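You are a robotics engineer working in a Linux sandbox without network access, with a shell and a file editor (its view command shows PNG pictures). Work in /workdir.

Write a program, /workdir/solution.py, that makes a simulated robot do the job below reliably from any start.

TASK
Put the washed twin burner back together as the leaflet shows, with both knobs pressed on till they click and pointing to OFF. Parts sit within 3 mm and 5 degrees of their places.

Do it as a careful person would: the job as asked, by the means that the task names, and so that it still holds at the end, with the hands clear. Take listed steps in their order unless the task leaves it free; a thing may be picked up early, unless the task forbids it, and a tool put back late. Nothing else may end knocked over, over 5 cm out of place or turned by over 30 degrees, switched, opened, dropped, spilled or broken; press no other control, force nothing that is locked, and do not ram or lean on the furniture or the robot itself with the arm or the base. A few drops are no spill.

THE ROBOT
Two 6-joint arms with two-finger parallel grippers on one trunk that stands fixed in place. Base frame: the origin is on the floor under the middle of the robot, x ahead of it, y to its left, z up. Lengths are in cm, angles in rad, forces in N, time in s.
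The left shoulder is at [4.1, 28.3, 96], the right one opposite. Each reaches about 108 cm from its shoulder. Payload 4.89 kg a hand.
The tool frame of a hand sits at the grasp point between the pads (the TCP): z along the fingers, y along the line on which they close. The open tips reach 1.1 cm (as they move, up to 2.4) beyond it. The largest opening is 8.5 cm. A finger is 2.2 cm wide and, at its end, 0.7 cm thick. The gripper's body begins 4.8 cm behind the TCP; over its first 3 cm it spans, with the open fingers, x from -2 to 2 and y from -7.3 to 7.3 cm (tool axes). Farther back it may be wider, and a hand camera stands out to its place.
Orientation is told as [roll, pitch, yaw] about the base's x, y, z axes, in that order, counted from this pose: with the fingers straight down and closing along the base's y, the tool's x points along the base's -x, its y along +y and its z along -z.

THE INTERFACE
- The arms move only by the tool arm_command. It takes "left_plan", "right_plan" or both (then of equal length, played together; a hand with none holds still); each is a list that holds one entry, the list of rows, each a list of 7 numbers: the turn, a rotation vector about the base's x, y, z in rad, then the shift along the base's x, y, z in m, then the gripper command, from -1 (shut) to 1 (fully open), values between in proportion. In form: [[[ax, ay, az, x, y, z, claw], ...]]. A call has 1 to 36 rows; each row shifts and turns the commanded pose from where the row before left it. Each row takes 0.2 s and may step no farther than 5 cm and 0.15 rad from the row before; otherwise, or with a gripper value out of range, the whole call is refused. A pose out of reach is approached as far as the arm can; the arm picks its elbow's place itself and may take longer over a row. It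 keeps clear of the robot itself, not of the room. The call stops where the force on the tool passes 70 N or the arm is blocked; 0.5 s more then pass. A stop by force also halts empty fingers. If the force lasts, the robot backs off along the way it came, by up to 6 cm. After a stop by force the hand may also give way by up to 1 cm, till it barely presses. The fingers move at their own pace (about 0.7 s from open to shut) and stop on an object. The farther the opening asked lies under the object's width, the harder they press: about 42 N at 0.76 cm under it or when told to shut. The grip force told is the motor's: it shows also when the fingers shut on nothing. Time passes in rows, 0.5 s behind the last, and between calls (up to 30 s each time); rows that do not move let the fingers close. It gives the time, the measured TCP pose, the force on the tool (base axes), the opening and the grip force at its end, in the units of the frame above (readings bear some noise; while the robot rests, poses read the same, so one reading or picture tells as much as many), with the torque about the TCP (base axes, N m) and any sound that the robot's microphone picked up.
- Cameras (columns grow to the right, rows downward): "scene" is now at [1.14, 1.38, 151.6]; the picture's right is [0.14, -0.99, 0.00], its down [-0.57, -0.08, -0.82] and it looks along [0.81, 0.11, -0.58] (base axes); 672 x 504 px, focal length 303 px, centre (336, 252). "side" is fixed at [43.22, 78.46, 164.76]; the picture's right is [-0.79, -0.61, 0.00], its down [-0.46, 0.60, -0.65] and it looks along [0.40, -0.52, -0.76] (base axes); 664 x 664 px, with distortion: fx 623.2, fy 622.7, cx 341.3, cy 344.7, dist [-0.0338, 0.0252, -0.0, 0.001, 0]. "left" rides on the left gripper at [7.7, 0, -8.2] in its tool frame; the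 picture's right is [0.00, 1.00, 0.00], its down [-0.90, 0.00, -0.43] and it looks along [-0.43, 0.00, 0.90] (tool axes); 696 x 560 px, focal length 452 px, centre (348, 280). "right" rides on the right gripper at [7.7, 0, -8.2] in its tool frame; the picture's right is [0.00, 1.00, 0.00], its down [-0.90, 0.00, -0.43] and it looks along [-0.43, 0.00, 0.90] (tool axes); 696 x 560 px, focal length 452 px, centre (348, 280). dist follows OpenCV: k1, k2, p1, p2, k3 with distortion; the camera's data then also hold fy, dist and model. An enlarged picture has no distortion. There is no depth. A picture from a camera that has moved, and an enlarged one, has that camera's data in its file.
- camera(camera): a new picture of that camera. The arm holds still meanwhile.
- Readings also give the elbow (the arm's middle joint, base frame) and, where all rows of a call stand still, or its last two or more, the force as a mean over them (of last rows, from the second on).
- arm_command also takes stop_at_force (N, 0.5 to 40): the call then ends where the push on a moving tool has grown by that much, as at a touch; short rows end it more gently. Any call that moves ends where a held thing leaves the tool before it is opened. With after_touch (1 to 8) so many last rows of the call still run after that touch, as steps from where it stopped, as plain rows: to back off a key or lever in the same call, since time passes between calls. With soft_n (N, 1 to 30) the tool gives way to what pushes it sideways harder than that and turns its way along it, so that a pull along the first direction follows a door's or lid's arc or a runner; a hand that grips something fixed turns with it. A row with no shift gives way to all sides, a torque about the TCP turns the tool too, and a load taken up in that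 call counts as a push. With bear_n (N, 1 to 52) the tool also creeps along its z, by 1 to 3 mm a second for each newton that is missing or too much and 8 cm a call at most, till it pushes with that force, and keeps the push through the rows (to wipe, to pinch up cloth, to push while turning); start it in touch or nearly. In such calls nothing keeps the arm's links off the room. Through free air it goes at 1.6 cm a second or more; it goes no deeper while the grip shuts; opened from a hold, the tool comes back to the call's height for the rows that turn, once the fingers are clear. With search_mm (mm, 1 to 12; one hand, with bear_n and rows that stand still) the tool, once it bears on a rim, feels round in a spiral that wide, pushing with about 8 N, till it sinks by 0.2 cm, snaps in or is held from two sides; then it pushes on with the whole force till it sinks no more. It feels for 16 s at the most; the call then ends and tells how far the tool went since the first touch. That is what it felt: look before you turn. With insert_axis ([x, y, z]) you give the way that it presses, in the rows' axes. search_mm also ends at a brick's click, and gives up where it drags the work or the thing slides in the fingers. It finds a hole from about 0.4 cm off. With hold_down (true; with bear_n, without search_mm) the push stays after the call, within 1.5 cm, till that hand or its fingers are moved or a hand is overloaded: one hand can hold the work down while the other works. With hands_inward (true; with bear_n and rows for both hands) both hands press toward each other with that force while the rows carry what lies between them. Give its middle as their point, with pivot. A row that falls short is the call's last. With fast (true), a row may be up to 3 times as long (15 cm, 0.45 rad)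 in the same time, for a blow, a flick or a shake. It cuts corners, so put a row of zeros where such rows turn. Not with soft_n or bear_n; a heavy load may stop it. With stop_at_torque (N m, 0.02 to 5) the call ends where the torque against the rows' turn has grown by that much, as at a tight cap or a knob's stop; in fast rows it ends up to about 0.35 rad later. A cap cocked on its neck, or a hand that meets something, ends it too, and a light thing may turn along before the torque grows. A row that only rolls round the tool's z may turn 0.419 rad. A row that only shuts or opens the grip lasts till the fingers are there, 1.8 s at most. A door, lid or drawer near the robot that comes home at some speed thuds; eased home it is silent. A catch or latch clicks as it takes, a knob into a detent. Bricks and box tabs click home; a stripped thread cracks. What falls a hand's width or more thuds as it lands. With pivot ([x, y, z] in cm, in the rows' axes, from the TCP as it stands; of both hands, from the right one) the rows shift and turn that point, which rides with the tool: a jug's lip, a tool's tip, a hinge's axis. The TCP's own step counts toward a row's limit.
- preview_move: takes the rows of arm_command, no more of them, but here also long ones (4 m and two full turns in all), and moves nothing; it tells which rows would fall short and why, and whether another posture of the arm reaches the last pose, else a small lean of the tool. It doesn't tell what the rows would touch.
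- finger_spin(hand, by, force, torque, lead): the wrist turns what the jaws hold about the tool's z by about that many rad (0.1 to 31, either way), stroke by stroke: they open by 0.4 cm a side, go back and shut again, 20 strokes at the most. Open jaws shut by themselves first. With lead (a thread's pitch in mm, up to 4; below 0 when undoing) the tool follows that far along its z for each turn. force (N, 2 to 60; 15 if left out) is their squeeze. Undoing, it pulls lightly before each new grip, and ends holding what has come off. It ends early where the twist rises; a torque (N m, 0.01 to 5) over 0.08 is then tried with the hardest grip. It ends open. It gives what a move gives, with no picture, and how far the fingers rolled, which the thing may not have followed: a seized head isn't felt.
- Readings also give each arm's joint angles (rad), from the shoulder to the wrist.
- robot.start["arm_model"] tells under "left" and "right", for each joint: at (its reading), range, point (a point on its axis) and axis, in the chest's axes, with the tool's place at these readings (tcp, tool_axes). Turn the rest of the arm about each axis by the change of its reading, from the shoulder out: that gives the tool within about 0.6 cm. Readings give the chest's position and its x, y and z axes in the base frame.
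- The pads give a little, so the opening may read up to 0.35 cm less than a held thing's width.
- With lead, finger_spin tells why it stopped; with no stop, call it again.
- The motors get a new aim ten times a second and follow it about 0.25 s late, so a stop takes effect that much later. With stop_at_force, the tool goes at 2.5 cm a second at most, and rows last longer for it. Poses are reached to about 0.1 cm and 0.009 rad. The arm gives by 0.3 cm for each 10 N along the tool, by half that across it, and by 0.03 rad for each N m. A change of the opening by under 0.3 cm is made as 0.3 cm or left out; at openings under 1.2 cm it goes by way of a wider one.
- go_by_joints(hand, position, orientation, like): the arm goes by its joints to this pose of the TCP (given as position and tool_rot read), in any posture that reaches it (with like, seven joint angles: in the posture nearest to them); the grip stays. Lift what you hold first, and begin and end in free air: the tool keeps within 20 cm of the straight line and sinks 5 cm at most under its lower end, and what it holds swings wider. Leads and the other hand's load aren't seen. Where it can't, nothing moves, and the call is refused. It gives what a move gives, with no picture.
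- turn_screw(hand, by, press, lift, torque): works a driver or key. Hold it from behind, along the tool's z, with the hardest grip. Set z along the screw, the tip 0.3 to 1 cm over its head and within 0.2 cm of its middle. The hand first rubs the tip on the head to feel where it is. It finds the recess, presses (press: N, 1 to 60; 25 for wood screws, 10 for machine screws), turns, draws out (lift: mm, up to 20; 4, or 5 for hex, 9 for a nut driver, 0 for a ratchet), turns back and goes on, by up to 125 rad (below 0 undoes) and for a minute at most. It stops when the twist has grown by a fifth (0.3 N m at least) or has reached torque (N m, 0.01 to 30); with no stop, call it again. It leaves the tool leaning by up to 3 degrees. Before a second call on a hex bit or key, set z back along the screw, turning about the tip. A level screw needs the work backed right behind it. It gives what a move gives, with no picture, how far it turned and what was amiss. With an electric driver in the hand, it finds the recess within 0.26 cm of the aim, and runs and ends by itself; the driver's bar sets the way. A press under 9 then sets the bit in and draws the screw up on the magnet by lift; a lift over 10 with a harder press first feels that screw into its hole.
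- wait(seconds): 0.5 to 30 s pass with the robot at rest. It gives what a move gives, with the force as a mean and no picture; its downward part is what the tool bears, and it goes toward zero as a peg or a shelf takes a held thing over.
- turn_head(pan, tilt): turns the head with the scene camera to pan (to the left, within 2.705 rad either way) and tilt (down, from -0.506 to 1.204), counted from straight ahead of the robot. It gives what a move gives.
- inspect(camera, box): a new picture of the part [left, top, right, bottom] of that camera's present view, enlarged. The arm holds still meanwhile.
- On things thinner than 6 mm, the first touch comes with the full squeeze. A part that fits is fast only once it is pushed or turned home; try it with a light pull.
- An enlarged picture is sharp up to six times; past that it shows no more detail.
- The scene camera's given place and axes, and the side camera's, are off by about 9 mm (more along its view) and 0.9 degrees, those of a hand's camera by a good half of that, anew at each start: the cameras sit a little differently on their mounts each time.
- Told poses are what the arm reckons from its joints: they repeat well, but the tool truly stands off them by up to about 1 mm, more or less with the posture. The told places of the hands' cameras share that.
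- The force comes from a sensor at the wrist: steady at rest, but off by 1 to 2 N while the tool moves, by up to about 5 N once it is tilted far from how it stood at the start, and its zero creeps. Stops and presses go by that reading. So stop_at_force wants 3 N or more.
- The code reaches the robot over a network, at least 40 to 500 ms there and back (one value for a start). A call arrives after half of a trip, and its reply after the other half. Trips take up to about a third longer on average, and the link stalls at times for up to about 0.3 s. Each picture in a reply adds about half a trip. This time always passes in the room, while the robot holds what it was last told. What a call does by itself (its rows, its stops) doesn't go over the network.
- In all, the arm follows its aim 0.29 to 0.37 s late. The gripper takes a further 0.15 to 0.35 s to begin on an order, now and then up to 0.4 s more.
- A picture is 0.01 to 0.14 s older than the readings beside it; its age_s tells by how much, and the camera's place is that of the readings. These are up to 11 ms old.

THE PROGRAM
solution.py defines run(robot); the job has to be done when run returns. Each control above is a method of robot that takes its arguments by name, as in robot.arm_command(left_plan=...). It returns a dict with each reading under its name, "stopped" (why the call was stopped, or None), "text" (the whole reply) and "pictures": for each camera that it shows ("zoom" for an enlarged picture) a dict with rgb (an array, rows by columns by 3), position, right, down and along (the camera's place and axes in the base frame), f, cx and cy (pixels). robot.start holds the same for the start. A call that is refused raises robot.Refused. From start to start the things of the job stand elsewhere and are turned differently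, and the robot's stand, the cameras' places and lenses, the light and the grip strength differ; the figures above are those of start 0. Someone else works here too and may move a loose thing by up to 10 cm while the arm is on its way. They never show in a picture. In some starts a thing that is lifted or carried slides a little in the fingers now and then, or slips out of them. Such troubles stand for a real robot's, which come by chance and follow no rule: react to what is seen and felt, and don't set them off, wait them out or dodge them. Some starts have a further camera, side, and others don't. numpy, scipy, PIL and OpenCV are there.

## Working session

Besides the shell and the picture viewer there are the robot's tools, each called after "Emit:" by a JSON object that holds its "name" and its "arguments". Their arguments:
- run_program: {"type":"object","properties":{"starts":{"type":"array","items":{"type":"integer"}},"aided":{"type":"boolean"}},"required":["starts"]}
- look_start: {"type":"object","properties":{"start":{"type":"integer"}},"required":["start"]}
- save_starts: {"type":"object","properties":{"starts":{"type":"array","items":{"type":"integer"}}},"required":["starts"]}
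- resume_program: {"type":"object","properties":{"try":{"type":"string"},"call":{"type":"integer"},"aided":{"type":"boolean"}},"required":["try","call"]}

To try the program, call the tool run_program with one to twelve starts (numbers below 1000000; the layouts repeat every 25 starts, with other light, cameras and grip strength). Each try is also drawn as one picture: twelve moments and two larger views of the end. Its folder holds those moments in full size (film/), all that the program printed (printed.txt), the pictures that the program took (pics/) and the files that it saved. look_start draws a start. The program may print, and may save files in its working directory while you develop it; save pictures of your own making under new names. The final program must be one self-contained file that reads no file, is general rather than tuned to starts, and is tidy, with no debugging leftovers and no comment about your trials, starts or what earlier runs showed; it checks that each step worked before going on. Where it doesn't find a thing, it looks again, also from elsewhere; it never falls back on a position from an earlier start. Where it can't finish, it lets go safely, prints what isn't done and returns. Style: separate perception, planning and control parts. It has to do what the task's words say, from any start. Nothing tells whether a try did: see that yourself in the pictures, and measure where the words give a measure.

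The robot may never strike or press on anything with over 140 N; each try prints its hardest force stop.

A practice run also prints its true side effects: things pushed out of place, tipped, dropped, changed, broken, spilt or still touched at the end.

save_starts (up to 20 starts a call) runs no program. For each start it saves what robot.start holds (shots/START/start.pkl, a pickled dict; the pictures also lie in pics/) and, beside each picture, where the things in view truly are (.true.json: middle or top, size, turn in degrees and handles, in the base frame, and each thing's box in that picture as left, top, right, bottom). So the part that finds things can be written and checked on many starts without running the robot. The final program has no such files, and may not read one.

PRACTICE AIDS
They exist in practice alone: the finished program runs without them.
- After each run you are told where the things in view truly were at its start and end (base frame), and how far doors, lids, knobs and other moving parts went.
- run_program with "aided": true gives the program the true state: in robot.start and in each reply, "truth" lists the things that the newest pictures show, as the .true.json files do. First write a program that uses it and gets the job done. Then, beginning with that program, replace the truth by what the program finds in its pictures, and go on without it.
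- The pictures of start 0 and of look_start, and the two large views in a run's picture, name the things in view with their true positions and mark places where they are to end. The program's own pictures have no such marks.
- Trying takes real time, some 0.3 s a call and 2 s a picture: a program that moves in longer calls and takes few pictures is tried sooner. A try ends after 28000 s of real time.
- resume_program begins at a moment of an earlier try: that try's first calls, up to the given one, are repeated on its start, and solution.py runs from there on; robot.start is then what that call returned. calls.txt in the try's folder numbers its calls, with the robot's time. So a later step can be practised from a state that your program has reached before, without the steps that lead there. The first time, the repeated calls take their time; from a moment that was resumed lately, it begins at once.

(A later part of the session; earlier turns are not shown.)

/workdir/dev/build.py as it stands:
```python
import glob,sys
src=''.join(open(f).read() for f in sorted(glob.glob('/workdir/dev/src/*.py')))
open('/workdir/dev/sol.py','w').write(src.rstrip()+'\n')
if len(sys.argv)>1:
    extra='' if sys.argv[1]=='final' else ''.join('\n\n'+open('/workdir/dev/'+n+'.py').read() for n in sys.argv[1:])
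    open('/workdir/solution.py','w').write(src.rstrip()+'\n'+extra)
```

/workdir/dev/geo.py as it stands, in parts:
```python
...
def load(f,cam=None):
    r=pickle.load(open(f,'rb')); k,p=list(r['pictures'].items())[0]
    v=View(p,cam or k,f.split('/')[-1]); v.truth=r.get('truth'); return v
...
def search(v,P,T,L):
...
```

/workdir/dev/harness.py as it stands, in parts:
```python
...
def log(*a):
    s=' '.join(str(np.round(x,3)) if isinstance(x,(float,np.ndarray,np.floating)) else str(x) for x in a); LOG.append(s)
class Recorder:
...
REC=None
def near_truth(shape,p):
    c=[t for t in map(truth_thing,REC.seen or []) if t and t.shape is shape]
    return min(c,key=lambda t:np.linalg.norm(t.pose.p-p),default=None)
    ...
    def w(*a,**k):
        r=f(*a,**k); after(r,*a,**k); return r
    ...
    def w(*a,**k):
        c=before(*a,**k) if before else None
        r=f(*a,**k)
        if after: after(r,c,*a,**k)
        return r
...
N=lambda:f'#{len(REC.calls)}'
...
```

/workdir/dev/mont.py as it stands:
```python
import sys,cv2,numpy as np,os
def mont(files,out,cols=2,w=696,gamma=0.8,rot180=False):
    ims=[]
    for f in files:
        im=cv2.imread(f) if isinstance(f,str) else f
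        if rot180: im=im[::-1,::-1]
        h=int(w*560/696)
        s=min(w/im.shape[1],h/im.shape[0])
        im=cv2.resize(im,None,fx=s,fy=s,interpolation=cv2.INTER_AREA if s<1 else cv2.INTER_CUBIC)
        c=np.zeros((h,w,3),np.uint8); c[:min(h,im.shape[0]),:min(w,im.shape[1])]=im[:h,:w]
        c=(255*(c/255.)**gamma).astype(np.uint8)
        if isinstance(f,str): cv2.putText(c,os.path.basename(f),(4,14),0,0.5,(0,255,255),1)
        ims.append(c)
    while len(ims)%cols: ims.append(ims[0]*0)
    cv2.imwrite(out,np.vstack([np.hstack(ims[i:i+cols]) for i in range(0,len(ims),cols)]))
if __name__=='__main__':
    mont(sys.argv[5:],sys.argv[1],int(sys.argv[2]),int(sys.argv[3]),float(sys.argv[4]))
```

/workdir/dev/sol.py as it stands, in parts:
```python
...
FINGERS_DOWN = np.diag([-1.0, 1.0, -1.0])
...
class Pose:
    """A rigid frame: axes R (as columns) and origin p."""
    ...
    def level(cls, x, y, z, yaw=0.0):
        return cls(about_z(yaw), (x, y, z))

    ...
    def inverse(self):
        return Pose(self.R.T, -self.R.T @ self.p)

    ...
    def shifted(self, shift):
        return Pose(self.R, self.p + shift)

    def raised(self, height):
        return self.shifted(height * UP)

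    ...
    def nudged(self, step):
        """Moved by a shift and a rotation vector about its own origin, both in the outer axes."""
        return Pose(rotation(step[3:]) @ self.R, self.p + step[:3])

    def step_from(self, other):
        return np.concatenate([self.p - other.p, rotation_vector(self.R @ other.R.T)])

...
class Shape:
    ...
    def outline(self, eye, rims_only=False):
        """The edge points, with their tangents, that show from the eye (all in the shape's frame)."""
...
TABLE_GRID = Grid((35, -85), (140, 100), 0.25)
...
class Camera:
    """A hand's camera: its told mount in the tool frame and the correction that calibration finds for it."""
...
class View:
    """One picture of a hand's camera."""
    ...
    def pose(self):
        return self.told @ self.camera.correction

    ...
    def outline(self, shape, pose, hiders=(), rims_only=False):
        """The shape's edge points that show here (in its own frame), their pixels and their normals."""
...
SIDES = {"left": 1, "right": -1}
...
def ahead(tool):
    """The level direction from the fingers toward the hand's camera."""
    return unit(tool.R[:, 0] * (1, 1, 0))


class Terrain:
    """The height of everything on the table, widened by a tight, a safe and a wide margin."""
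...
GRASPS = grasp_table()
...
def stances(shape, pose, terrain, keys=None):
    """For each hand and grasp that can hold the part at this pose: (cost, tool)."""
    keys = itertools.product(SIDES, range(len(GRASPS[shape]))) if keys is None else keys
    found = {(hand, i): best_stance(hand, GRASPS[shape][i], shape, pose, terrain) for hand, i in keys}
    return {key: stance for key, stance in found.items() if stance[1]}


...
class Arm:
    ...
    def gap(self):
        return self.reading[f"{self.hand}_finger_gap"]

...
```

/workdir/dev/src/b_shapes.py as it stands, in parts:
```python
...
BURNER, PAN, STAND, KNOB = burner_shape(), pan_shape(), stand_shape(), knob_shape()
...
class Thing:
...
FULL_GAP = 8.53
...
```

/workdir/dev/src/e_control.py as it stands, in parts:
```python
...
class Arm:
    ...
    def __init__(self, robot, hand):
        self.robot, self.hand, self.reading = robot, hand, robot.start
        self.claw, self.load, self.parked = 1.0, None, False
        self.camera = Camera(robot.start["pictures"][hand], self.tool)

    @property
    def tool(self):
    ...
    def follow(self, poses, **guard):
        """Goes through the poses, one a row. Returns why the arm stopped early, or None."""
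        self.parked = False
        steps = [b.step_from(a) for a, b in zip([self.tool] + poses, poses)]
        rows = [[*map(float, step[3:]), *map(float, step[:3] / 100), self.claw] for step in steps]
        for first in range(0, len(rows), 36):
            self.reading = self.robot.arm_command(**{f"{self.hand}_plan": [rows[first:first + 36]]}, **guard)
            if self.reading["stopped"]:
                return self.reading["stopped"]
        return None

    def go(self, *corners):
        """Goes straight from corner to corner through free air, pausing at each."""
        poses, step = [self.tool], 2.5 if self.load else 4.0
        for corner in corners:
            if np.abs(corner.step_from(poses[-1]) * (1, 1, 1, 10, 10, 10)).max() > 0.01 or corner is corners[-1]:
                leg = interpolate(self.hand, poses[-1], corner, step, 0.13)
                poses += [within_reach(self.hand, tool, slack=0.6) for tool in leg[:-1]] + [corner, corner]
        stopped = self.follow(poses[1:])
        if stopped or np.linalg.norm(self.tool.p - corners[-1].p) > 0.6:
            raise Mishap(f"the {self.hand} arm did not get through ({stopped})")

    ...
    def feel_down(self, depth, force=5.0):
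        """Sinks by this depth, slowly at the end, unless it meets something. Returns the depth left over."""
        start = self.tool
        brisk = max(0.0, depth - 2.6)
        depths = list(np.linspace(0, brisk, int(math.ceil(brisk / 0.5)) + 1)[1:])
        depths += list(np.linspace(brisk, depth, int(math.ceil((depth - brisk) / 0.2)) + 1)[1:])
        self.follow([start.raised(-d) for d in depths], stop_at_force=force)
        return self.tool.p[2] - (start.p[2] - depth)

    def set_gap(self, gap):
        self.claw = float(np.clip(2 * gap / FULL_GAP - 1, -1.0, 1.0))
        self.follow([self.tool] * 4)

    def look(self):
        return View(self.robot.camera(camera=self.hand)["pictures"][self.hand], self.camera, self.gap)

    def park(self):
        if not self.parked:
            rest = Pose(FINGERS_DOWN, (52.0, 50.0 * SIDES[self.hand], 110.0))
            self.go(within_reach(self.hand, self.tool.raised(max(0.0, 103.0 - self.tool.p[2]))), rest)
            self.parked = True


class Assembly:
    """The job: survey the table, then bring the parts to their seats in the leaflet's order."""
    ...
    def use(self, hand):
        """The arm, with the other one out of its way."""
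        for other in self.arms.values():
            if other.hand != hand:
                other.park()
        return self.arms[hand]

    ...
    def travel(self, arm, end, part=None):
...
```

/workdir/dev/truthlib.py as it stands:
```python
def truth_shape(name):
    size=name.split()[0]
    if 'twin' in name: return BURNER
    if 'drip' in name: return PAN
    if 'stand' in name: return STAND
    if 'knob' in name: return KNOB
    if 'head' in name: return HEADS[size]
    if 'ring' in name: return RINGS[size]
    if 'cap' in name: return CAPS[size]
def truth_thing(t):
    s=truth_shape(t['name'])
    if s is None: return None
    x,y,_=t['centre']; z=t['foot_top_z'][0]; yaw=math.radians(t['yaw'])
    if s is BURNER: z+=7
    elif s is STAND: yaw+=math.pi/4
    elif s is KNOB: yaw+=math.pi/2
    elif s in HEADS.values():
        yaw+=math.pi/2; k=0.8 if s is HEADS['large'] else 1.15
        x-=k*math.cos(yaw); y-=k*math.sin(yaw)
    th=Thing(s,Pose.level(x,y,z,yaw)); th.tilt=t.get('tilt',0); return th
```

```bash
cd /workdir; grep -v "None \[\]" runs/008_start2/log.txt | sed -n '1,4p;20,200p' | cut -c1-190 | grep -v "locate" | head -90; echo; tail -32 runs/008_start3/log.txt | cut -c1-250 | head -16; grep -h -A3 MISHAP runs/008_start[13]/log.txt | grep -v knob | cut -c1-200 | grep -v "^--" | head -30
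```

```text
#3 burner (array([90.8, 14.6, 81.3]), -1.576, 0.97)
#13 calib [-0.312  0.01   0.583 -0.005  0.    -0.004] sup 0.98 err [-0.03  0.04 -0.14] yaw -0.1 tilt 0
#30 calib [-0.151  0.287  0.259 -0.005 -0.002 -0.005] sup 0.97 err [-0.06  0.03 -0.16] yaw -0.1 tilt 0
parts 12
#68 PICK drip pan right tilt 0.24 D,q [ 7.25e+01 -3.00e-02] [78.97 -2.08] cost 1.7
   #76 load d [-0.028  0.061 -0.102  0.005 -0.01   0.005] sup 0.25 133 gap 0.28 err [ 0.27 -0.15  1.56] tilt 6
#76 MISHAP the drip pan is not in the hand as it should be gap 0.28
    truth [('drip pan', [94.1, 25.3, 80.8], -95.0, 0), ('drip pan', [92.4, -3.8, 85.8], 90.0, 6)] tcp [85.4  -2.75 89.67]
   #79 right [83.2, -38.04, 78.15] F [0.5, 0.8, 0.8] gap 0.28 stopped in row 15 (right hand): the force on the tool changed by as much as was asked; the commanded pose now lies on the row's 
    now at [ 84.1 -30.9  74. ] tilt 0
#85 PICK drip pan right tilt 0.24 D,q [ 7.245e+01 -5.000e-02] [78.97 -2.08] cost 1.8
   #93 load d [-0.089 -0.101  0.085 -0.007 -0.042 -0.008] sup 0.36 140 gap 0.28 err [ 0.16 -0.05  1.41] tilt 6
   #93 seat d [-0.009 -0.018 -0.002]
   #95 load d [-0.08  -0.11   0.18  -0.006  0.013 -0.006] sup 0.38 145 gap 0.28 err [0.04 0.01 1.61] tilt 7
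   #101 placed [ 0.113 -0.178 -0.008] lean 0.8 sup 0.94 err [-0.08  0.03 -0.14] tilt 0
#102 PICK large burner head left tilt 0.76 D,q [50.6  -2.22] [65.11  2.49] cost 3.6
   #111 load d [0.005 0.097 0.01  0.003 0.001 0.002] sup 1.0 172 gap 5.76 err [0.04 0.04 0.06] yaw -0.1 tilt 1
   #111 seat d [-0.006 -0.055  0.016]
   #113 load d [ 0.005  0.004 -0.015 -0.    -0.002 -0.002] sup 1.0 172 gap 5.76 err [-0.02  0.07 -0.06] yaw 0.3 tilt 0
   #118 placed [0.013 0.116 0.075] lean 0.3 sup 1.0 err [-0.01 -0.   -0.04] yaw -0.4 tilt 0
#118 PICK small burner head left tilt 0.45 D,q [62.51  2.51] [75.6   2.71] cost 0.8
   #126 load d [ 0.103  0.023  0.052  0.001 -0.001  0.003] sup 0.94 122 gap 4.36 err [-0.    0.02 -0.1 ] yaw -0.4 tilt 1
   #126 seat d [-0.016 -0.04   0.013]
   #128 load d [ 0.02   0.007 -0.013 -0.002  0.003 -0.003] sup 0.97 122 gap 4.36 err [-0.07  0.07 -0.01] yaw -0.3 tilt 0
   #133 placed [-0.03   0.121  0.067] lean 0.5 sup 1.0 err [-0.04  0.02 -0.07] yaw 0.1 tilt 0
#133 PICK large flame ring left tilt 0.45 D,q [57.83 -2.16] [75.9   1.67] cost 0.7
   #143 load d [-0.006  0.068 -0.025  0.002 -0.008 -0.008] sup 0.97 205 gap 5.72 err [-0.02  0.05 -0.  ] tilt 0
   #143 seat d [0.008 0.078 0.   ]
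   #145 load d [ 0.009 -0.002 -0.001  0.001  0.006  0.   ] sup 0.98 205 gap 5.72 err [-0.05 -0.05 -0.02] tilt 0
   #151 placed [-0.006  0.122  0.104] lean 0.5 sup 0.96 err [-0.01  0.04 -0.03] tilt 0
#151 PICK small flame ring left tilt 0.45 D,q [54.91 -2.21] [76.02  2.62] cost 0.7
   #161 load d [ 0.039  0.036 -0.042 -0.003 -0.008  0.005] sup 0.94 157 gap 4.32 err [-0.02 -0.01 -0.  ] tilt 1
   #161 seat d [0.006 0.062 0.   ]
   #163 load d [ 0.003  0.002  0.001 -0.002  0.002 -0.001] sup 0.96 157 gap 4.32 err [-0.02  0.01 -0.06] tilt 1
   #166 left [93.63, 3.58, 85.99] F [-0.6, 0.0, 0.9] gap 4.32 stopped in row 13 (left hand): the force on the tool changed by as much as was asked; the commanded pose now lies on the row's l
#166 MISHAP the small flame ring does not go down gap 4.32
    truth [('small flame ring', [93.9, 3.3, 84.1], 80.0, 0)] tcp [93.63  3.58 85.99]
   #170 left [72.88, 19.36, 76.6] F [-1.0, 0.5, 0.8] gap 4.32 stopped in row 15 (left hand): the force on the tool changed by as much as was asked; the commanded pose now lies on the row's l
    now at [73.2 19.7 74. ] tilt 0
#176 PICK small flame ring left tilt 0.45 D,q [54.86 -2.22] [76.02  2.62] cost 0.7
   #185 load d [-0.028  0.138  0.011 -0.    -0.01   0.   ] sup 0.95 159 gap 4.32 err [-0.07  0.02  0.01] tilt 0
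   #185 seat d [-0.013  0.078  0.   ]
   #187 load d [-0.001 -0.001  0.006  0.001  0.002  0.001] sup 0.97 160 gap 4.32 err [ 0.01  0.01 -0.03] tilt 0
   #189 left [93.56, 3.43, 86.08] F [0.0, -0.3, 1.2] gap 4.32 stopped in row 14 (left hand): the force on the tool changed by as much as was asked; the commanded pose now lies on the row's l
#189 MISHAP the small flame ring does not go down gap 4.32
    truth [('small flame ring', [93.8, 3.2, 84.0], 80.0, 0)] tcp [93.56  3.43 86.08]
   #193 left [72.87, 19.41, 76.75] F [-0.9, 0.5, 0.9] gap 4.32 stopped in row 15 (left hand): the force on the tool changed by as much as was asked; the commanded pose now lies on the row's 
    now at [73.1 19.7 74. ] tilt 0
#199 PICK small flame ring left tilt 0.45 D,q [54.77 -2.22] [76.02  2.62] cost 0.7
   #208 load d [-0.022  0.118  0.043 -0.002 -0.01   0.   ] sup 0.96 160 gap 4.32 err [-0.06  0.02 -0.08] tilt 0
   #208 seat d [-0.     0.056  0.   ]
   #210 load d [ 0.006 -0.001 -0.002  0.001  0.002  0.001] sup 0.97 160 gap 4.32 err [-0.04  0.03 -0.03] tilt 0
   #212 left [93.6, 3.43, 86.07] F [-0.7, 0.1, 0.4] gap 4.32 stopped in row 14 (left hand): the force on the tool changed by as much as was asked; the commanded pose now lies on the row's li
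#212 MISHAP the small flame ring does not go down gap 4.32
    truth [('small flame ring', [93.9, 3.2, 84.0], 80.0, 0)] tcp [93.6   3.43 86.07]
   #216 left [72.86, 19.34, 76.71] F [-1.0, 0.7, 0.1] gap 4.32 stopped in row 15 (left hand): the force on the tool changed by as much as was asked; the commanded pose now lies on the row's 
    now at [73.1 19.6 74. ] tilt 0
#222 PICK small flame ring left tilt 0.45 D,q [54.66 -2.23] [76.02  2.62] cost 0.7
   #231 load d [-0.057  0.021 -0.008 -0.003 -0.01   0.003] sup 0.96 160 gap 4.32 err [-0.02  0.07 -0.08] tilt 0
   #231 seat d [-0.028  0.073  0.   ]
   #233 load d [ 0.007 -0.001 -0.002 -0.     0.003  0.   ] sup 0.97 161 gap 4.32 err [ 0.03  0.09 -0.08] tilt 0
   #235 left [93.61, 3.47, 86.03] F [-0.2, 0.3, 1.2] gap 4.32 stopped in row 14 (left hand): the force on the tool changed by as much as was asked; the commanded pose now lies on the row's l
#235 MISHAP the small flame ring does not go down gap 4.32
    truth [('small flame ring', [93.9, 3.2, 84.1], 80.0, 0)] tcp [93.61  3.47 86.03]
   #239 left [72.8, 19.34, 76.65] F [-1.1, 0.6, 0.8] gap 4.32 stopped in row 15 (left hand): the force on the tool changed by as much as was asked; the commanded pose now lies on the row's l
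    now at [73.1 19.6 74. ] tilt 0
#245 PICK small flame ring left tilt 0.45 D,q [54.66 -2.23] [76.02  2.62] cost 0.7
   #254 load d [-0.02   0.115  0.017 -0.002 -0.01   0.005] sup 0.92 157 gap 4.32 err [-0.03  0.07 -0.03] tilt 0
   #254 seat d [-0.03  0.06  0.  ]
   #256 load d [ 0.015 -0.002 -0.01   0.001  0.004  0.001] sup 0.97 158 gap 4.32 err [ 0.01  0.01 -0.08] tilt 0
   #258 left [93.52, 3.54, 86.13] F [0.2, -0.3, 1.3] gap 4.32 stopped in row 13 (left hand): the force on the tool changed by as much as was asked; the commanded pose now lies on the row's l
#258 MISHAP the small flame ring does not go down gap 4.32
    truth [('small flame ring', [93.9, 3.3, 84.1], 80.0, 0)] tcp [93.52  3.54 86.13]
   #262 left [72.81, 19.44, 76.78] F [-1.4, 0.5, 0.9] gap 4.32 stopped in row 15 (left hand): the force on the tool changed by as much as was asked; the commanded pose now lies on the row's 
    now at [73.2 19.7 74. ] tilt 0
#268 PICK large burner cap left tilt 0.45 D,q [75.82  1.48] [75.12  1.76] cost 0.2
   #277 load d [ 0.143  0.002  0.035 -0.001 -0.    -0.001] sup 0.97 77 gap 5.72 err [-0.01 -0.01 -0.07] tilt 0
   #277 seat d [0.034 0.2   0.   ]
   #279 load d [ 0.018  0.    -0.019  0.001  0.005  0.001] sup 0.99 76 gap 5.72 err [ 0.05 -0.   -0.01] tilt 0
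   #281 left [93.87, 26.15, 86.7] F [-0.8, -1.4, 0.9] gap 5.72 stopped in row 13 (left hand): the force on the tool changed by as much as was asked; the commanded pose now lies on the row's 
#281 MISHAP the large burner cap does not go down gap 5.72
    truth [('large burner cap', [94.0, 25.8, 84.7], -120.0, 0)] tcp [93.87 26.15 86.7 ]
   #284 left [92.54, 59.0, 76.74] F [-0.8, -0.3, 0.8] gap 5.72 stopped in row 15 (left hand): the force on the tool changed by as much as was asked; the commanded pose now lies on the row's 
    now at [92.7 58.7 74. ] tilt 0
#290 PICK large burner cap left tilt 0.45 D,q [75.89  1.48] [75.12  1.76] cost 0.2
   #298 load d [ 0.068  0.018  0.098 -0.003 -0.005 -0.006] sup 0.97 78 gap 5.72 err [ 0.02 -0.01 -0.05] tilt 1
   #298 seat d [0.046 0.19  0.   ]
   #300 load d [ 0.02   0.002 -0.02  -0.     0.012 -0.001] sup 0.97 79 gap 5.72 err [0.02 0.03 0.01] tilt 0
   #303 left [93.89, 26.02, 86.67] F [-0.4, -2.5, -1.6] gap 5.72 stopped in row 14 (left hand): the force on the tool changed by as much as was asked; the commanded pose now lies on the row'
#303 MISHAP the large burner cap does not go down gap 5.72

   #214 load d [ 0.131  0.029 -0.051 -0.002 -0.001 -0.004] sup 0.97 77 gap 5.76 err [-0.06  0.1   0.07] tilt 0
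   #214 seat d [-0.077  0.149  0.   ]
   #216 load d [ 0.021  0.004 -0.019 -0.002  0.007 -0.004] sup 1.0 77 gap 5.76 err [-0.    0.12  0.1 ] tilt 0
   #218 left [93.81, 25.82, 86.32] F [-0.7, -1.6, 1.6] gap 5.76 None []
   #221 placed [0.071 0.082 0.114] lean 0.2 sup 1.0 err [0.   0.12 0.06] tilt 0
#222 PICK small burner cap right tilt 0.52 D,q [75.9  -1.19] [77.23 -2.69] cost 0.4
   #224 locate small burner cap d [-0.006 -0.034  0.008] sup 1.0 76 err [-0.01 -0.03 -0.04] tilt 0
   #226 right [90.59, -30.27, 77.02] F [-0.5, -0.1, 0.8] gap 6.03 None []
   #227 locate small burner cap d [-0.026  0.01   0.003] sup 0.99 72 err [-0.03 -0.02 -0.04] tilt 0
   #229 right [90.59, -30.28, 92.32] F [-1.3, 0.1, -0.1] gap 0.45 stopped in row 8 (right hand): the held thing left the tool; the commanded pose is now the measured one []
#229 MISHAP the right arm did not get through (stopped in row 8 (right hand): the held thing left the tool; the commanded pose is now the measured one) gap 0.45
    truth [('small burner cap', [96.3, -29.8, 74.7], -146.0, 180)] tcp [ 90.59 -30.28  92.32]
    now at [ 96.3 -29.8  74. ] tilt 180
tion.py", line 1127, in run
    self.bring(part, seat)
    ~~~~~~~~~~^^^^^^^^^^^^
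#43 MISHAP the drip pan is not in the hand as it should be gap 0.0
    truth [('drip pan', [77.2, 64.6, 75.0], -146.0, 0), ('drip pan', [72.0, -19.8, 75.0], 68.0, 0)] tcp [94.78 41.44 89.77]
    now at [77.2 64.6 74. ] tilt 0
#50 PICK drip pan left tilt 0.0 D,q [6.204e+01 1.000e-02] [73.17  0.53] cost 0.0
#74 MISHAP the drip pan is not in the hand as it should be gap 0.27
    truth [('drip pan', [93.4, 31.4, 80.8], -144.0, 0), ('drip pan', [96.6, 15.5, 86.4], 130.0, 4)] tcp [90.14 18.34 89.81]
   #77 left [71.69, -12.59, 77.99] F [-1.0, 1.2, 4.0] gap 0.27 None []
    now at [ 72.1 -19.7  74. ] tilt 0
#91 MISHAP the drip pan is not in the hand as it should be gap 0.41
    truth [('drip pan', [93.4, 31.4, 80.8], -144.0, 0), ('drip pan', [96.7, 15.7, 86.3], 126.0, 4)] tcp [90.16 18.36 89.8 ]
   #94 left [71.27, -12.34, 78.0] F [0.4, 0.3, 1.7] gap 0.37 stopped in row 15 (left hand): the force on the tool changed by as much as was asked; the commanded pose now lies on the row's line, as far
    now at [ 72.3 -19.4  74. ] tilt 0
#180 MISHAP the small flame ring does not go down gap 4.39
    truth [('small flame ring', [93.9, 9.0, 84.1], -173.0, 1)] tcp [93.65  9.38 86.24]
   #184 left [73.1, 24.15, 76.86] F [-0.6, 1.6, -0.9] gap 4.39 stopped in row 15 (left hand): the force on the tool changed by as much as was asked; the commanded pose now lies on the row's line, as f
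    now at [73.4 24.4 74. ] tilt 0
#287 MISHAP the left arm did not get through (None) gap 5.2
    now at [82.1 24.3 81.3] tilt 0
#310 MISHAP the left arm did not get through (None) gap 5.2
    now at [82.1 24.3 81.3] tilt 0
#333 MISHAP the left arm did not get through (None) gap 5.2
    now at [82.1 24.3 81.3] tilt 0
#356 MISHAP the left arm did not get through (None) gap 5.2
    now at [82.1 24.3 81.3] tilt 0
#379 MISHAP the left arm did not get through (None) gap 5.2
    now at [82.1 24.3 81.3] tilt 0
#402 MISHAP the left arm did not get through (None) gap 5.2
    now at [82.3 15.4 81.3] tilt 0
#425 MISHAP the left arm did not get through (None) gap 5.2
    now at [82.3 15.4 81.3] tilt 0
```

```bash
cd /workdir; cat > dev/rec.py <<'EOF'
import sys,pickle,glob,json,cv2,numpy as np
sys.path.insert(0,'/workdir/dev')
from sol import *
exec(open('/workdir/dev/truthlib.py').read())
class Run:
    def __init__(s,d):
        s.d=d=d if d.startswith('/') else '/workdir/runs/'+d
        s.start,s.calls=pickle.load(open(d+'/rec.pkl','rb'))
        files=[f for f in sorted(glob.glob(d+'/pics/*.png'),key=lambda f:int(f.split('/')[-1].split('_')[0])) if not f.split('/')[-1].startswith('000_')]
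        s.file={}; k=0; s.gap={}; g={'left':8.5,'right':8.5}
        for i,(n,kw,r) in enumerate(s.calls,1):
            for h in g: g[h]=r.get(h+'_finger_gap',g[h])
            for c in r['pictures']:
                s.file[i]=files[k]; k+=1; s.gap[i]=g.get(c); assert c in s.file[i],(i,c,s.file[i])
        s.cams={}
        for h in g:
            tool=Pose(Rotation.from_euler('xyz',s.start[h+'_tool_rot']).as_matrix()@FINGERS_DOWN,s.start[h+'_position'])
            s.cams[h]=Camera(s.start['pictures'][h],tool)
        import re
        try:
            for h,l in zip(SIDES,[l for l in open(d+'/log.txt') if ' calib ' in l]):
                s.cams[h].correction=Pose().nudged(np.array(re.search(r'calib \[(.*?)\]',l).group(1).split(),float))
        except FileNotFoundError: pass
    def pic(s,i):
        c,p=list(s.calls[i-1][2]['pictures'].items())[0]; p=dict(p); p['rgb']=cv2.imread(s.file[i])[:,:,::-1].copy(); return c,p
    def view(s,i):
        c,p=s.pic(i); v=View(p,s.cams[c],s.gap[i]); v.hand=c; v.i=i; v.rgb=p['rgb']; return v
    def truth(s,i): return [t for t in map(truth_thing,s.calls[i-1][2].get('truth') or []) if t]
def draw(v,things,hiders=(),scale=1,gamma=0.7,mask=False):
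    im=(255*(v.rgb[:,:,::-1]/255.)**gamma).astype(np.uint8)
    if mask: im[~v.free]=im[~v.free]*0.6+(0,0,60)
    im=cv2.resize(im,None,fx=scale,fy=scale,interpolation=cv2.INTER_CUBIC)
    for t in things:
        for u in v.outline(t.shape,t.pose,[h for h in hiders if h is not t])[1]:
            cv2.circle(im,tuple(np.round(((u+.5)*scale-.5)*16).astype(int)),12,(0,0,255),-1,cv2.LINE_AA,4)
    return im
from mont import mont
EOF
cd dev; python3 - <<'EOF'
from rec import *
for d,a,b in(('008_start3',226,231),('008_start1',39,45)):
    R=Run(d)
    for i in range(a,b):
        n,kw,r=R.calls[i-1]
        h='left' if 'left_plan' in kw else 'right'
        if n=='arm_command':
            rows=np.array(kw[h+'_plan'][0]); print(i,h,len(rows),'dz',(rows[:,5]*100).round(1)[:12],r['time_s'],r[h+'_position'],r[h+'_finger_gap'],r[h+'_gripper_force'],r['stopped'])
        else: print(i,n,[(t['name'],t['centre'],t['tilt']) for t in r['truth'] if 'small burner cap'==t['name'] or 'pan'==t['name'][-3:]])
    if d[-1]=='3': print(R.calls[228][2]['text'][:700]); print([k for k in R.calls[228][2]])
A=Run('008_start3'); B=Run('008_start1'); C=Run('008_start2')
ims=[draw(A.view(227),[],mask=True),draw(A.view(230),[]),draw(B.view(40),[],mask=True),draw(B.view(43),[]),draw(C.view(76),[]),draw(C.view(161),[],mask=True)]
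mont(ims,'../view/a.png',3,600,1)
EOF
```

```text
226 right 19 dz [-0.5 -0.5 -0.5 -0.5 -0.5 -0.5 -0.2 -0.2 -0.2 -0.2 -0.2 -0.2] 544.5 [90.59, -30.27, 77.02] 6.03 0.0 None
227 camera [('drip pan', [93.8, 25.2, 80.8], 0), ('drip pan', [94.1, 2.9, 80.8], 0), ('small burner cap', [90.5, -29.7, 74.7], 0)]
228 right 4 dz [0. 0. 0. 0.] 547.5 [90.59, -30.27, 77.04] 4.35 36.5 None
229 right 23 dz [2.2 2.2 2.2 2.2 2.2 2.2 2.2 0.  0.  0.  0.  0. ] 549.8 [90.59, -30.28, 92.32] 0.45 2.1 stopped in row 8 (right hand): the held thing left the tool; the commanded pose is now the measured one
230 camera [('drip pan', [93.8, 25.2, 80.8], 0), ('drip pan', [94.1, 2.9, 80.8], 0), ('small burner cap', [96.3, -29.8, 74.7], 180)]
time_s: 549.8
left_position: [51.95, 49.96, 110.04]
left_tool_rot: [-0.005, -0.003, 0.005]
left_force: [-0.6, -0.3, 0.5]
left_ft_torque: [0.05, -0.1, 0.03]
left_finger_gap: 7.35
left_gripper_force: 0.2
left_joint angles: [-0.466, -0.105, 0.0, 1.778, 1.674, 1.564, -0.463]
left_elbow: [2.42, 39.41, 138.31]
right_position: [90.59, -30.28, 92.32]
right_tool_rot: [0.002, 0.518, -1.402]
right_force: [-1.3, 0.1, -0.1]
right_ft_torque: [-0.01, -0.15, -0.09]
right_finger_gap: 0.45
right_gripper_force: 2.1
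right_joint angles: [-0.157, 1.035, 0.0, 0.602, 1.459, 1.08, 1.201]
right_elbow: [42.19, -47.01, 117.68]
right joints allow a turn about the tool's z of: [1.745, -4.189]
chest position: [0.01, -0.0,
['stopped', 'text', 'time_s', 'left_position', 'left_tool_rot', 'left_force', 'left_ft_torque', 'left_finger_gap', 'left_gripper_force', 'left_joint angles', 'left_elbow', 'right_position', 'right_tool_rot', 'right_force', 'right_ft_torque', 'right_finger_gap', 'right_gripper_force', 'right_joint angles', 'right_elbow', "right joints allow a turn about the tool's z of", 'chest position', 'chest axes', 'head pan, tilt', 'stopped in row 8 (right hand)', 'truth', 'pictures']
39 left 19 dz [-0.5 -0.5 -0.5 -0.5 -0.5 -0.5 -0.2 -0.2 -0.2 -0.2 -0.2 -0.2] 85.4 [67.48, 63.46, 77.96] 1.67 0.0 None
40 camera [('drip pan', [77.2, 64.6, 75.0], 0), ('drip pan', [72.0, -19.8, 75.0], 0), ('small burner cap', [87.7, -7.8, 74.7], 0)]
41 left 4 dz [0. 0. 0. 0.] 87.8 [67.48, 63.46, 77.96] 0.0 19.3 None
42 left 24 dz [2.4 2.4 2.4 2.4 2.4 0.  0.  0.  0.  0.  0.  0. ] 93.4 [94.78, 41.44, 89.77] 0.0 19.4 None
43 camera [('drip pan', [77.2, 64.6, 75.0], 0), ('drip pan', [72.0, -19.8, 75.0], 0), ('small burner cap', [87.7, -7.8, 74.7], 0)]
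44 camera [('drip pan', [77.2, 64.6, 75.0], 0), ('drip pan', [72.0, -19.8, 75.0], 0), ('small burner cap', [87.7, -7.8, 74.7], 0)]
```

View /workdir/view/a.png

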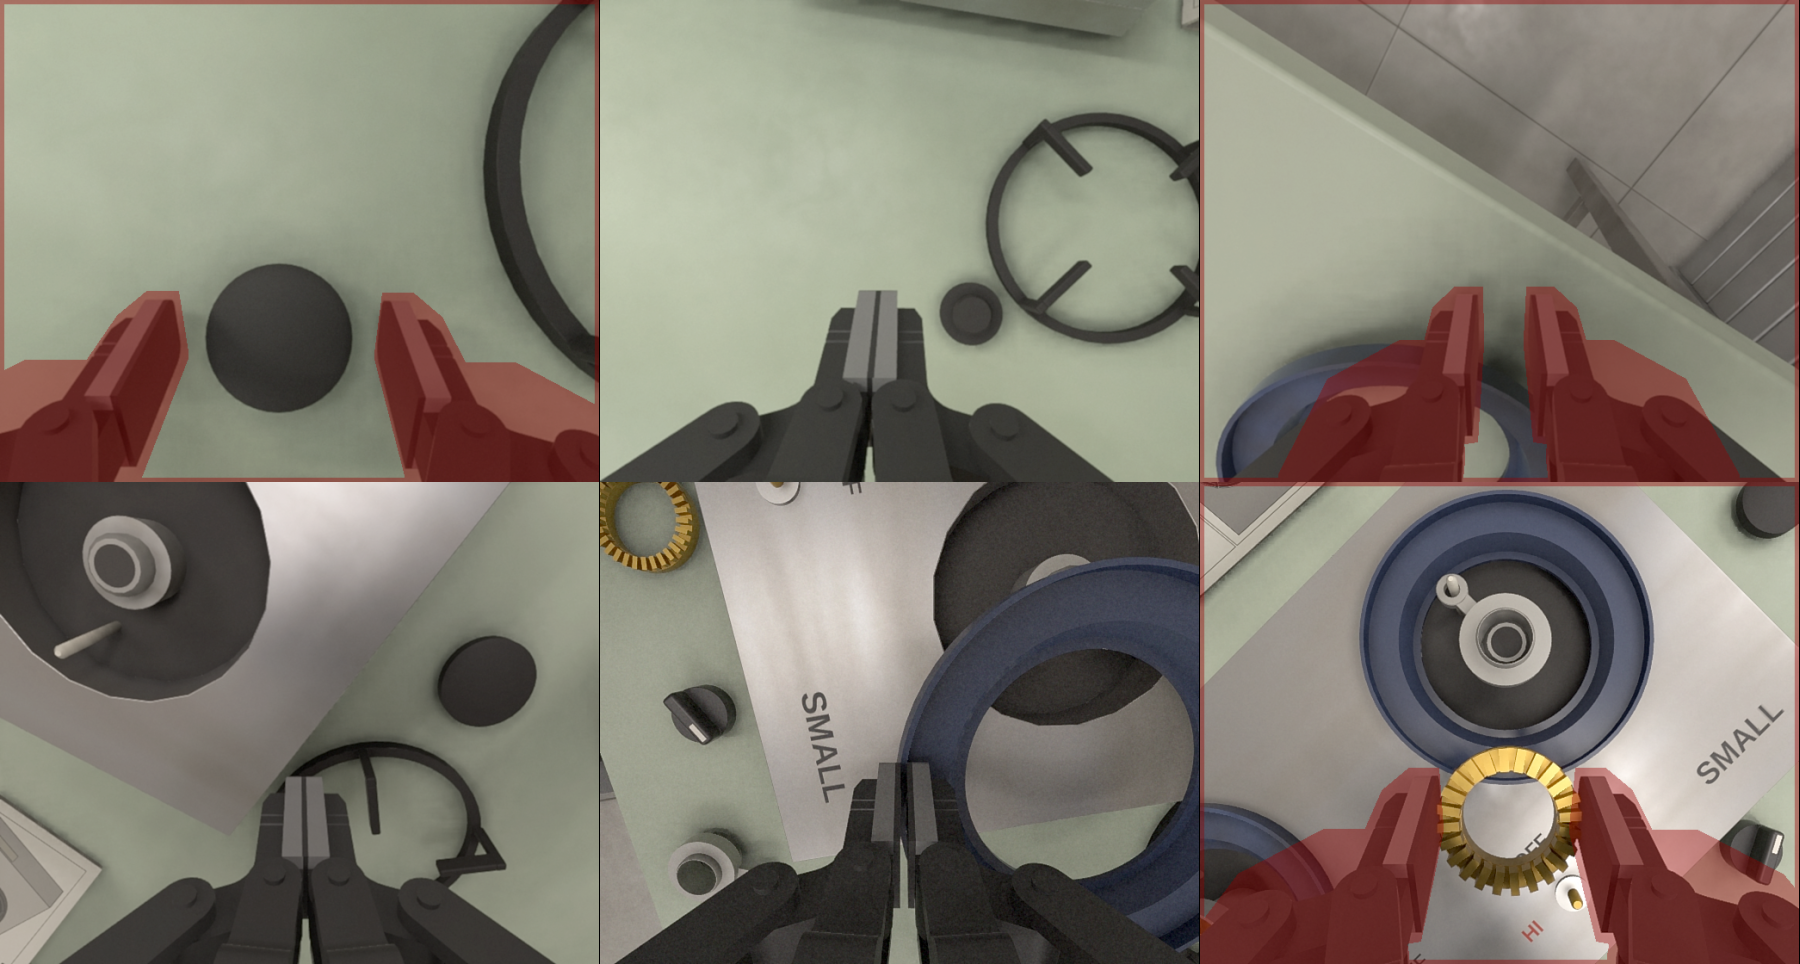

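```bash
cd /workdir/dev; python3 - <<'EOF'
from rec import *
np.set_printoptions(suppress=True,precision=3,linewidth=200)
def show(d,a,b):
    R=Run(d); last={}
    for i,(n,kw,r) in enumerate(R.calls,1):
        if n!='arm_command': continue
        h='left' if 'left_plan' in kw else 'right'
        P=Pose(Rotation.from_euler('xyz',r[h+'_tool_rot']).as_matrix()@FINGERS_DOWN,r[h+'_position'])
        if a<=i<=b:
            rows=np.array(kw[h+'_plan'][0]); T=last[h]
            for row in rows: T=T.nudged(np.r_[row[3:6]*100,row[:3]])
            print(i,h,len(rows),'cmd',rows[:,3:6].sum(0)*100,'err',P.step_from(T),'F',r[h+'_force'],'stop' if r['stopped'] else '',r[h+'_joint angles'])
        last[h]=P
show('008_start2',152,166); print(); show('008_start2',182,189); print(); show('008_start2',275,281); print(); show('008_start0',122,129)
print([r['stopped'] for n,k,r in Run('008_start2').calls if n=='arm_command' and r['stopped']][0])
EOF
```

```text
152 left 36 cmd [-21.004  -6.53   -5.726] err [-0.036 -0.01  -0.024 -0.005 -0.     0.   ] F [-0.8, 0.8, -0.4]  [0.26, 0.635, 0.0, 1.649, 2.55, 1.936, -2.215]
153 left 2 cmd [ 0.     0.    -2.863] err [ 0.01  -0.02   0.043 -0.     0.    -0.   ] F [-1.1, 0.8, -0.3]  [0.26, 0.681, 0.0, 1.662, 2.608, 1.936, -2.215]
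155 left 2 cmd [-0.015  0.052 -0.5  ] err [ 0.015  0.038 -0.05   0.004  0.001 -0.   ] F [-1.0, 0.6, 0.1]  [0.262, 0.691, 0.0, 1.662, 2.615, 1.943, -2.215]
156 left 19 cmd [ 0.    0.   -5.45] err [-0.04 -0.02  0.03  0.    0.    0.  ] F [-0.9, 0.6, -0.2]  [0.262, 0.785, 0.0, 1.67, 2.719, 1.943, -2.215]
158 left 4 cmd [0. 0. 0.] err [ 0.01 -0.01  0.03  0.    0.    0.  ] F [-0.8, 0.3, 0.0]  [0.262, 0.785, 0.0, 1.67, 2.717, 1.944, -2.215]
159 left 36 cmd [12.379 -8.649 14.721] err [ 0.041 -0.041 -0.031  0.005  0.006 -0.006] F [0.6, 0.4, -1.8]  [0.094, 0.967, 0.0, 0.764, 1.649, 1.133, 1.395]
160 left 11 cmd [ 3.415 -2.386  0.   ] err [ 0.035 -0.054 -0.05   0.007 -0.003  0.004] F [-0.5, -0.3, -0.7]  [0.168, 0.876, 0.0, 1.051, 2.297, 1.318, 2.567]
162 left 7 cmd [ 4.872 -4.71  -3.355] err [ 0.018  0.07  -0.005 -0.006  0.003 -0.003] F [-0.5, 0.0, -0.9]  [0.209, 1.084, 0.0, 0.75, 2.229, 1.323, 2.611]
164 left 2 cmd [-0.018 -0.074  0.006] err [-0.052 -0.036 -0.016  0.001 -0.005 -0.004] F [-0.1, -0.3, -0.7]  [0.215, 1.08, 0.0, 0.757, 2.238, 1.335, 2.611]
165 left 2 cmd [0.052 0.036 0.016] err [ 0.028  0.054 -0.026 -0.     0.003  0.005] F [-0.9, -0.4, -1.0]  [0.213, 1.086, 0.0, 0.745, 2.224, 1.335, 2.62]
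166 left 13 cmd [ 0.     0.    -2.574] err [ 0.05   0.03   0.724 -0.001  0.001 -0.   ] F [-0.6, 0.0, 0.9] stop [0.213, 1.105, 0.0, 0.757, 2.255, 1.335, 2.62]

182 left 4 cmd [0. 0. 0.] err [-0.01  0.01 -0.02  0.    0.    0.  ] F [-1.3, 0.8, -0.2]  [0.262, 0.784, 0.0, 1.667, 2.71, 1.944, -2.208]
183 left 36 cmd [12.324 -8.696 14.601] err [-0.074  0.006 -0.021  0.003  0.005 -0.004] F [0.3, 0.1, -1.2]  [0.094, 0.962, 0.0, 0.775, 1.655, 1.129, 1.396]
184 left 11 cmd [ 3.4   -2.399  0.   ] err [-0.01   0.009 -0.02   0.001 -0.002  0.004] F [-1.1, -0.1, -1.3]  [0.168, 0.871, 0.0, 1.065, 2.307, 1.314, 2.571]
186 left 7 cmd [ 5.047 -4.839 -3.268] err [-0.027  0.039  0.028  0.     0.003  0.001] F [-0.6, -0.1, -1.2]  [0.211, 1.082, 0.0, 0.749, 2.225, 1.328, 2.616]
188 left 2 cmd [ 0.032 -0.041 -0.022] err [-0.032  0.041  0.022 -0.     0.001  0.001] F [-0.6, 0.0, -1.3]  [0.211, 1.082, 0.0, 0.749, 2.225, 1.328, 2.616]
189 left 14 cmd [ 0.     0.    -2.622] err [ 0.02  -0.09   0.682  0.     0.     0.   ] F [0.0, -0.3, 1.2] stop [0.213, 1.101, 0.0, 0.761, 2.257, 1.328, 2.616]

275 left 4 cmd [0. 0. 0.] err [ 0.     0.     0.03   0.    -0.001  0.   ] F [-0.2, 0.1, 0.5]  [-0.471, 1.162, 0.0, 0.773, 1.901, 1.122, 1.482]
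276 left 22 cmd [ -0.473 -26.663  15.463] err [ 0.023  0.053 -0.063 -0.     0.002  0.003] F [0.1, 0.3, -1.4]  [-0.169, 0.923, 0.0, 0.855, 1.82, 1.124, 1.672]
278 left 7 cmd [ 1.828 -6.452 -3.37 ] err [-0.018 -0.078  0.    -0.001  0.    -0.003] F [-0.1, 0.0, -0.5]  [-0.089, 1.012, 0.0, 0.785, 1.883, 1.129, 1.758]
280 left 2 cmd [ 0.022  0.075 -0.023] err [-0.022  0.025 -0.007 -0.005 -0.002 -0.003] F [-0.1, -0.3, -0.8]  [-0.091, 1.012, 0.0, 0.787, 1.883, 1.129, 1.756]
281 left 13 cmd [ 0.     0.    -2.593] err [0.04  0.01  0.553 0.009 0.001 0.   ] F [-0.8, -1.4, 0.9] stop [-0.089, 1.028, 0.0, 0.805, 1.918, 1.138, 1.758]

122 right 4 cmd [0. 0. 0.] err [0.   0.01 0.01 0.   0.   0.  ] F [-0.6, -0.1, 0.5]  [0.709, 1.173, 0.0, 0.73, 1.777, 1.998, -1.276]
123 right 36 cmd [ 20.152 -23.321  14.912] err [-0.042  0.071  0.078  0.002 -0.002  0.   ] F [-0.7, 0.5, -1.1]  [0.12, 0.932, 0.0, 0.876, 1.922, 1.133, 1.829]
124 right 5 cmd [ 1.39  -1.608  0.   ] err [-0.04  -0.002 -0.04   0.002 -0.001 -0.001] F [-0.9, 0.2, -1.2]  [0.11, 0.902, 0.0, 0.96, 2.086, 1.171, 2.093]
126 right 7 cmd [ 2.652  6.582 -3.62 ] err [-0.002  0.008 -0.     0.001 -0.002  0.001] F [-0.7, 0.3, -0.5]  [0.183, 1.079, 0.0, 0.721, 2.047, 1.189, 2.169]
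128 right 2 cmd [ 0.001 -0.012 -0.014] err [-0.001  0.002 -0.006 -0.001  0.007  0.001] F [-0.6, 0.1, -0.3]  [0.183, 1.084, 0.0, 0.709, 2.03, 1.189, 2.169]
129 right 13 cmd [ 0.     0.    -2.594] err [0.06  0.02  0.584 0.    0.001 0.   ] F [-0.8, 0.1, -0.8] stop [0.183, 1.103, 0.0, 0.723, 2.065, 1.189, 2.169]
stopped in row 15 (right hand): the force on the tool changed by as much as was asked; the commanded pose now lies on the row's line, as far along as the tool got
```

```bash
cd /workdir/dev; python3 - <<'EOF'
def sub(f,a,b):
    s=open(f).read(); assert s.count(a)==1,(f,a,s.count(a)); open(f,'w').write(s.replace(a,b))
f='src/e_control.py'
sub(f,'''        self.camera = Camera(robot.start["pictures"][hand], self.tool)
''','''        self.camera = Camera(robot.start["pictures"][hand], self.tool)
        self.aim = self.tool
''')
sub(f,"zip([self.tool] + poses, poses)","zip([self.aim] + poses, poses)")
sub(f,'''            if self.reading["stopped"]:
                return self.reading["stopped"]
        return None
''','''            if self.reading["stopped"]:
                self.aim = self.tool
                return self.reading["stopped"]
        self.aim = poses[-1]
        return None
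''')
sub(f,"poses, step = [self.tool], 2.5","poses, step = [self.aim], 2.5")
sub(f,"self.follow([self.tool] * 4)","self.follow([self.aim] * 4)")
sub(f,'''        start = self.tool
        brisk''','''        start, floor = self.aim, self.tool.p[2] - depth
        brisk''')
sub(f,"return self.tool.p[2] - (start.p[2] - depth)","return self.tool.p[2] - floor")
EOF
cat > exp_slip.py <<'EOF'
def _run(robot):
    import random
    rnd=random.Random(int(robot.start['left_position'][0]*100))
    A=Assembly(robot); w=A.world; w.table=74.
    for a in A.arms.values(): a.park()
    def refresh():
        robot.camera(camera='scene')
        th=[t for t in map(truth_thing,REC.seen) if t]
        w.burner=[t for t in th if t.shape is BURNER][0]; w.parts=[t for t in th if t.shape is not BURNER]
    refresh()
    xy=TABLE_GRID.xy; b=w.burner.pose.p
    w.clutter=np.where((xy[...,0]>114)&(np.abs(xy[...,1]-b[1])<22),np.minimum(28,4+3*(xy[...,0]-114)),0)
    cands=[p for p in w.parts if p.shape not in (PAN,STAND) and p.pose.p[0]<92]
    rnd.shuffle(cands); cands.sort(key=lambda p:p.pose.p[1]>8)
    for p in cands:
      for rep in range(3):
        if p.tilt>5: break
        want=rnd.choice([0,0.45]); light=rnd.random()<0.5
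        T=Terrain(w,[p]); G=GRASPS[p.shape]
        hs=['left' if p.pose.p[1]>8 else 'right']
        st=stances(p.shape,p.pose,T,[(h,i) for h in hs for i in range(len(G)) if abs(math.asin(G[i].tool.R[2,0])-want)<0.01])
        if not st: continue
        (h,i),(c,tool)=min(st.items(),key=lambda kv:kv[1][0]); g=G[i]
        arm=A.use(h); arm.claw=2*g.opening/FULL_GAP-1
        try:
            A.travel(arm,tool.raised(4)); arm.go(tool.raised(.3),tool); arm.set_gap(g.width-0.35 if light else 0)
            if abs(arm.gap-g.width)>0.25:
                arm.set_gap(g.opening); arm.go(tool.raised(14)); arm.look(); t=near_truth(p.shape,p.pose.p); log('missed',p.shape.name,t and t.pose.p-p.pose.p)
                if t: p.pose=t.pose
                continue
            arm.load=Thing(p.shape,tool.inverse()@p.pose); t0=arm.reading['time_s']; F=arm.reading[h+'_gripper_force']
            side=tool.raised(11).shifted(np.array([-3,12*SIDES[h],0]))
            arm.go(tool.raised(11),side,tool.raised(11),tool.raised(1.0))
            v=arm.look(); t=near_truth(p.shape,p.pose.p); d=(v.tool.inverse()@t.pose).p-arm.load.pose.p
            log(N(),'ok',p.shape.name,want,F,'d',d,'tilt',t.tilt,'SLID' if np.linalg.norm(d)>0.3 or t.tilt>2 else '')
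            arm.feel_down(1.0); arm.set_gap(g.opening); arm.load=None; arm.go(tool.raised(4))
            p.pose=Pose.level(*t.pose.p[:2],74,t.pose.yaw)
        except Mishap as m:
            at=arm.tool; t1=arm.reading['time_s']; arm.load=None
            robot.wait(seconds=2); arm.set_gap(8.5); arm.go(tool.raised(22)); arm.look()
            raw=[(t['centre'],t['yaw'],t['tilt']) for t in REC.seen if truth_shape(t['name']) is p.shape]
            t=near_truth(p.shape,p.pose.p)
            log(N(),'DROP',p.shape.name,want,F,str(m)[30:70],'dt',t1-t0,'at',at.p-tool.p,'ahead',ahead(tool)[:2],'from',p.pose.p,raw)
            if t: p.pose=t.pose; p.tilt=t.tilt
            else: p.tilt=99
EOF
python3 build.py truthlib harness exp_slip
```

```text
(no output)
```

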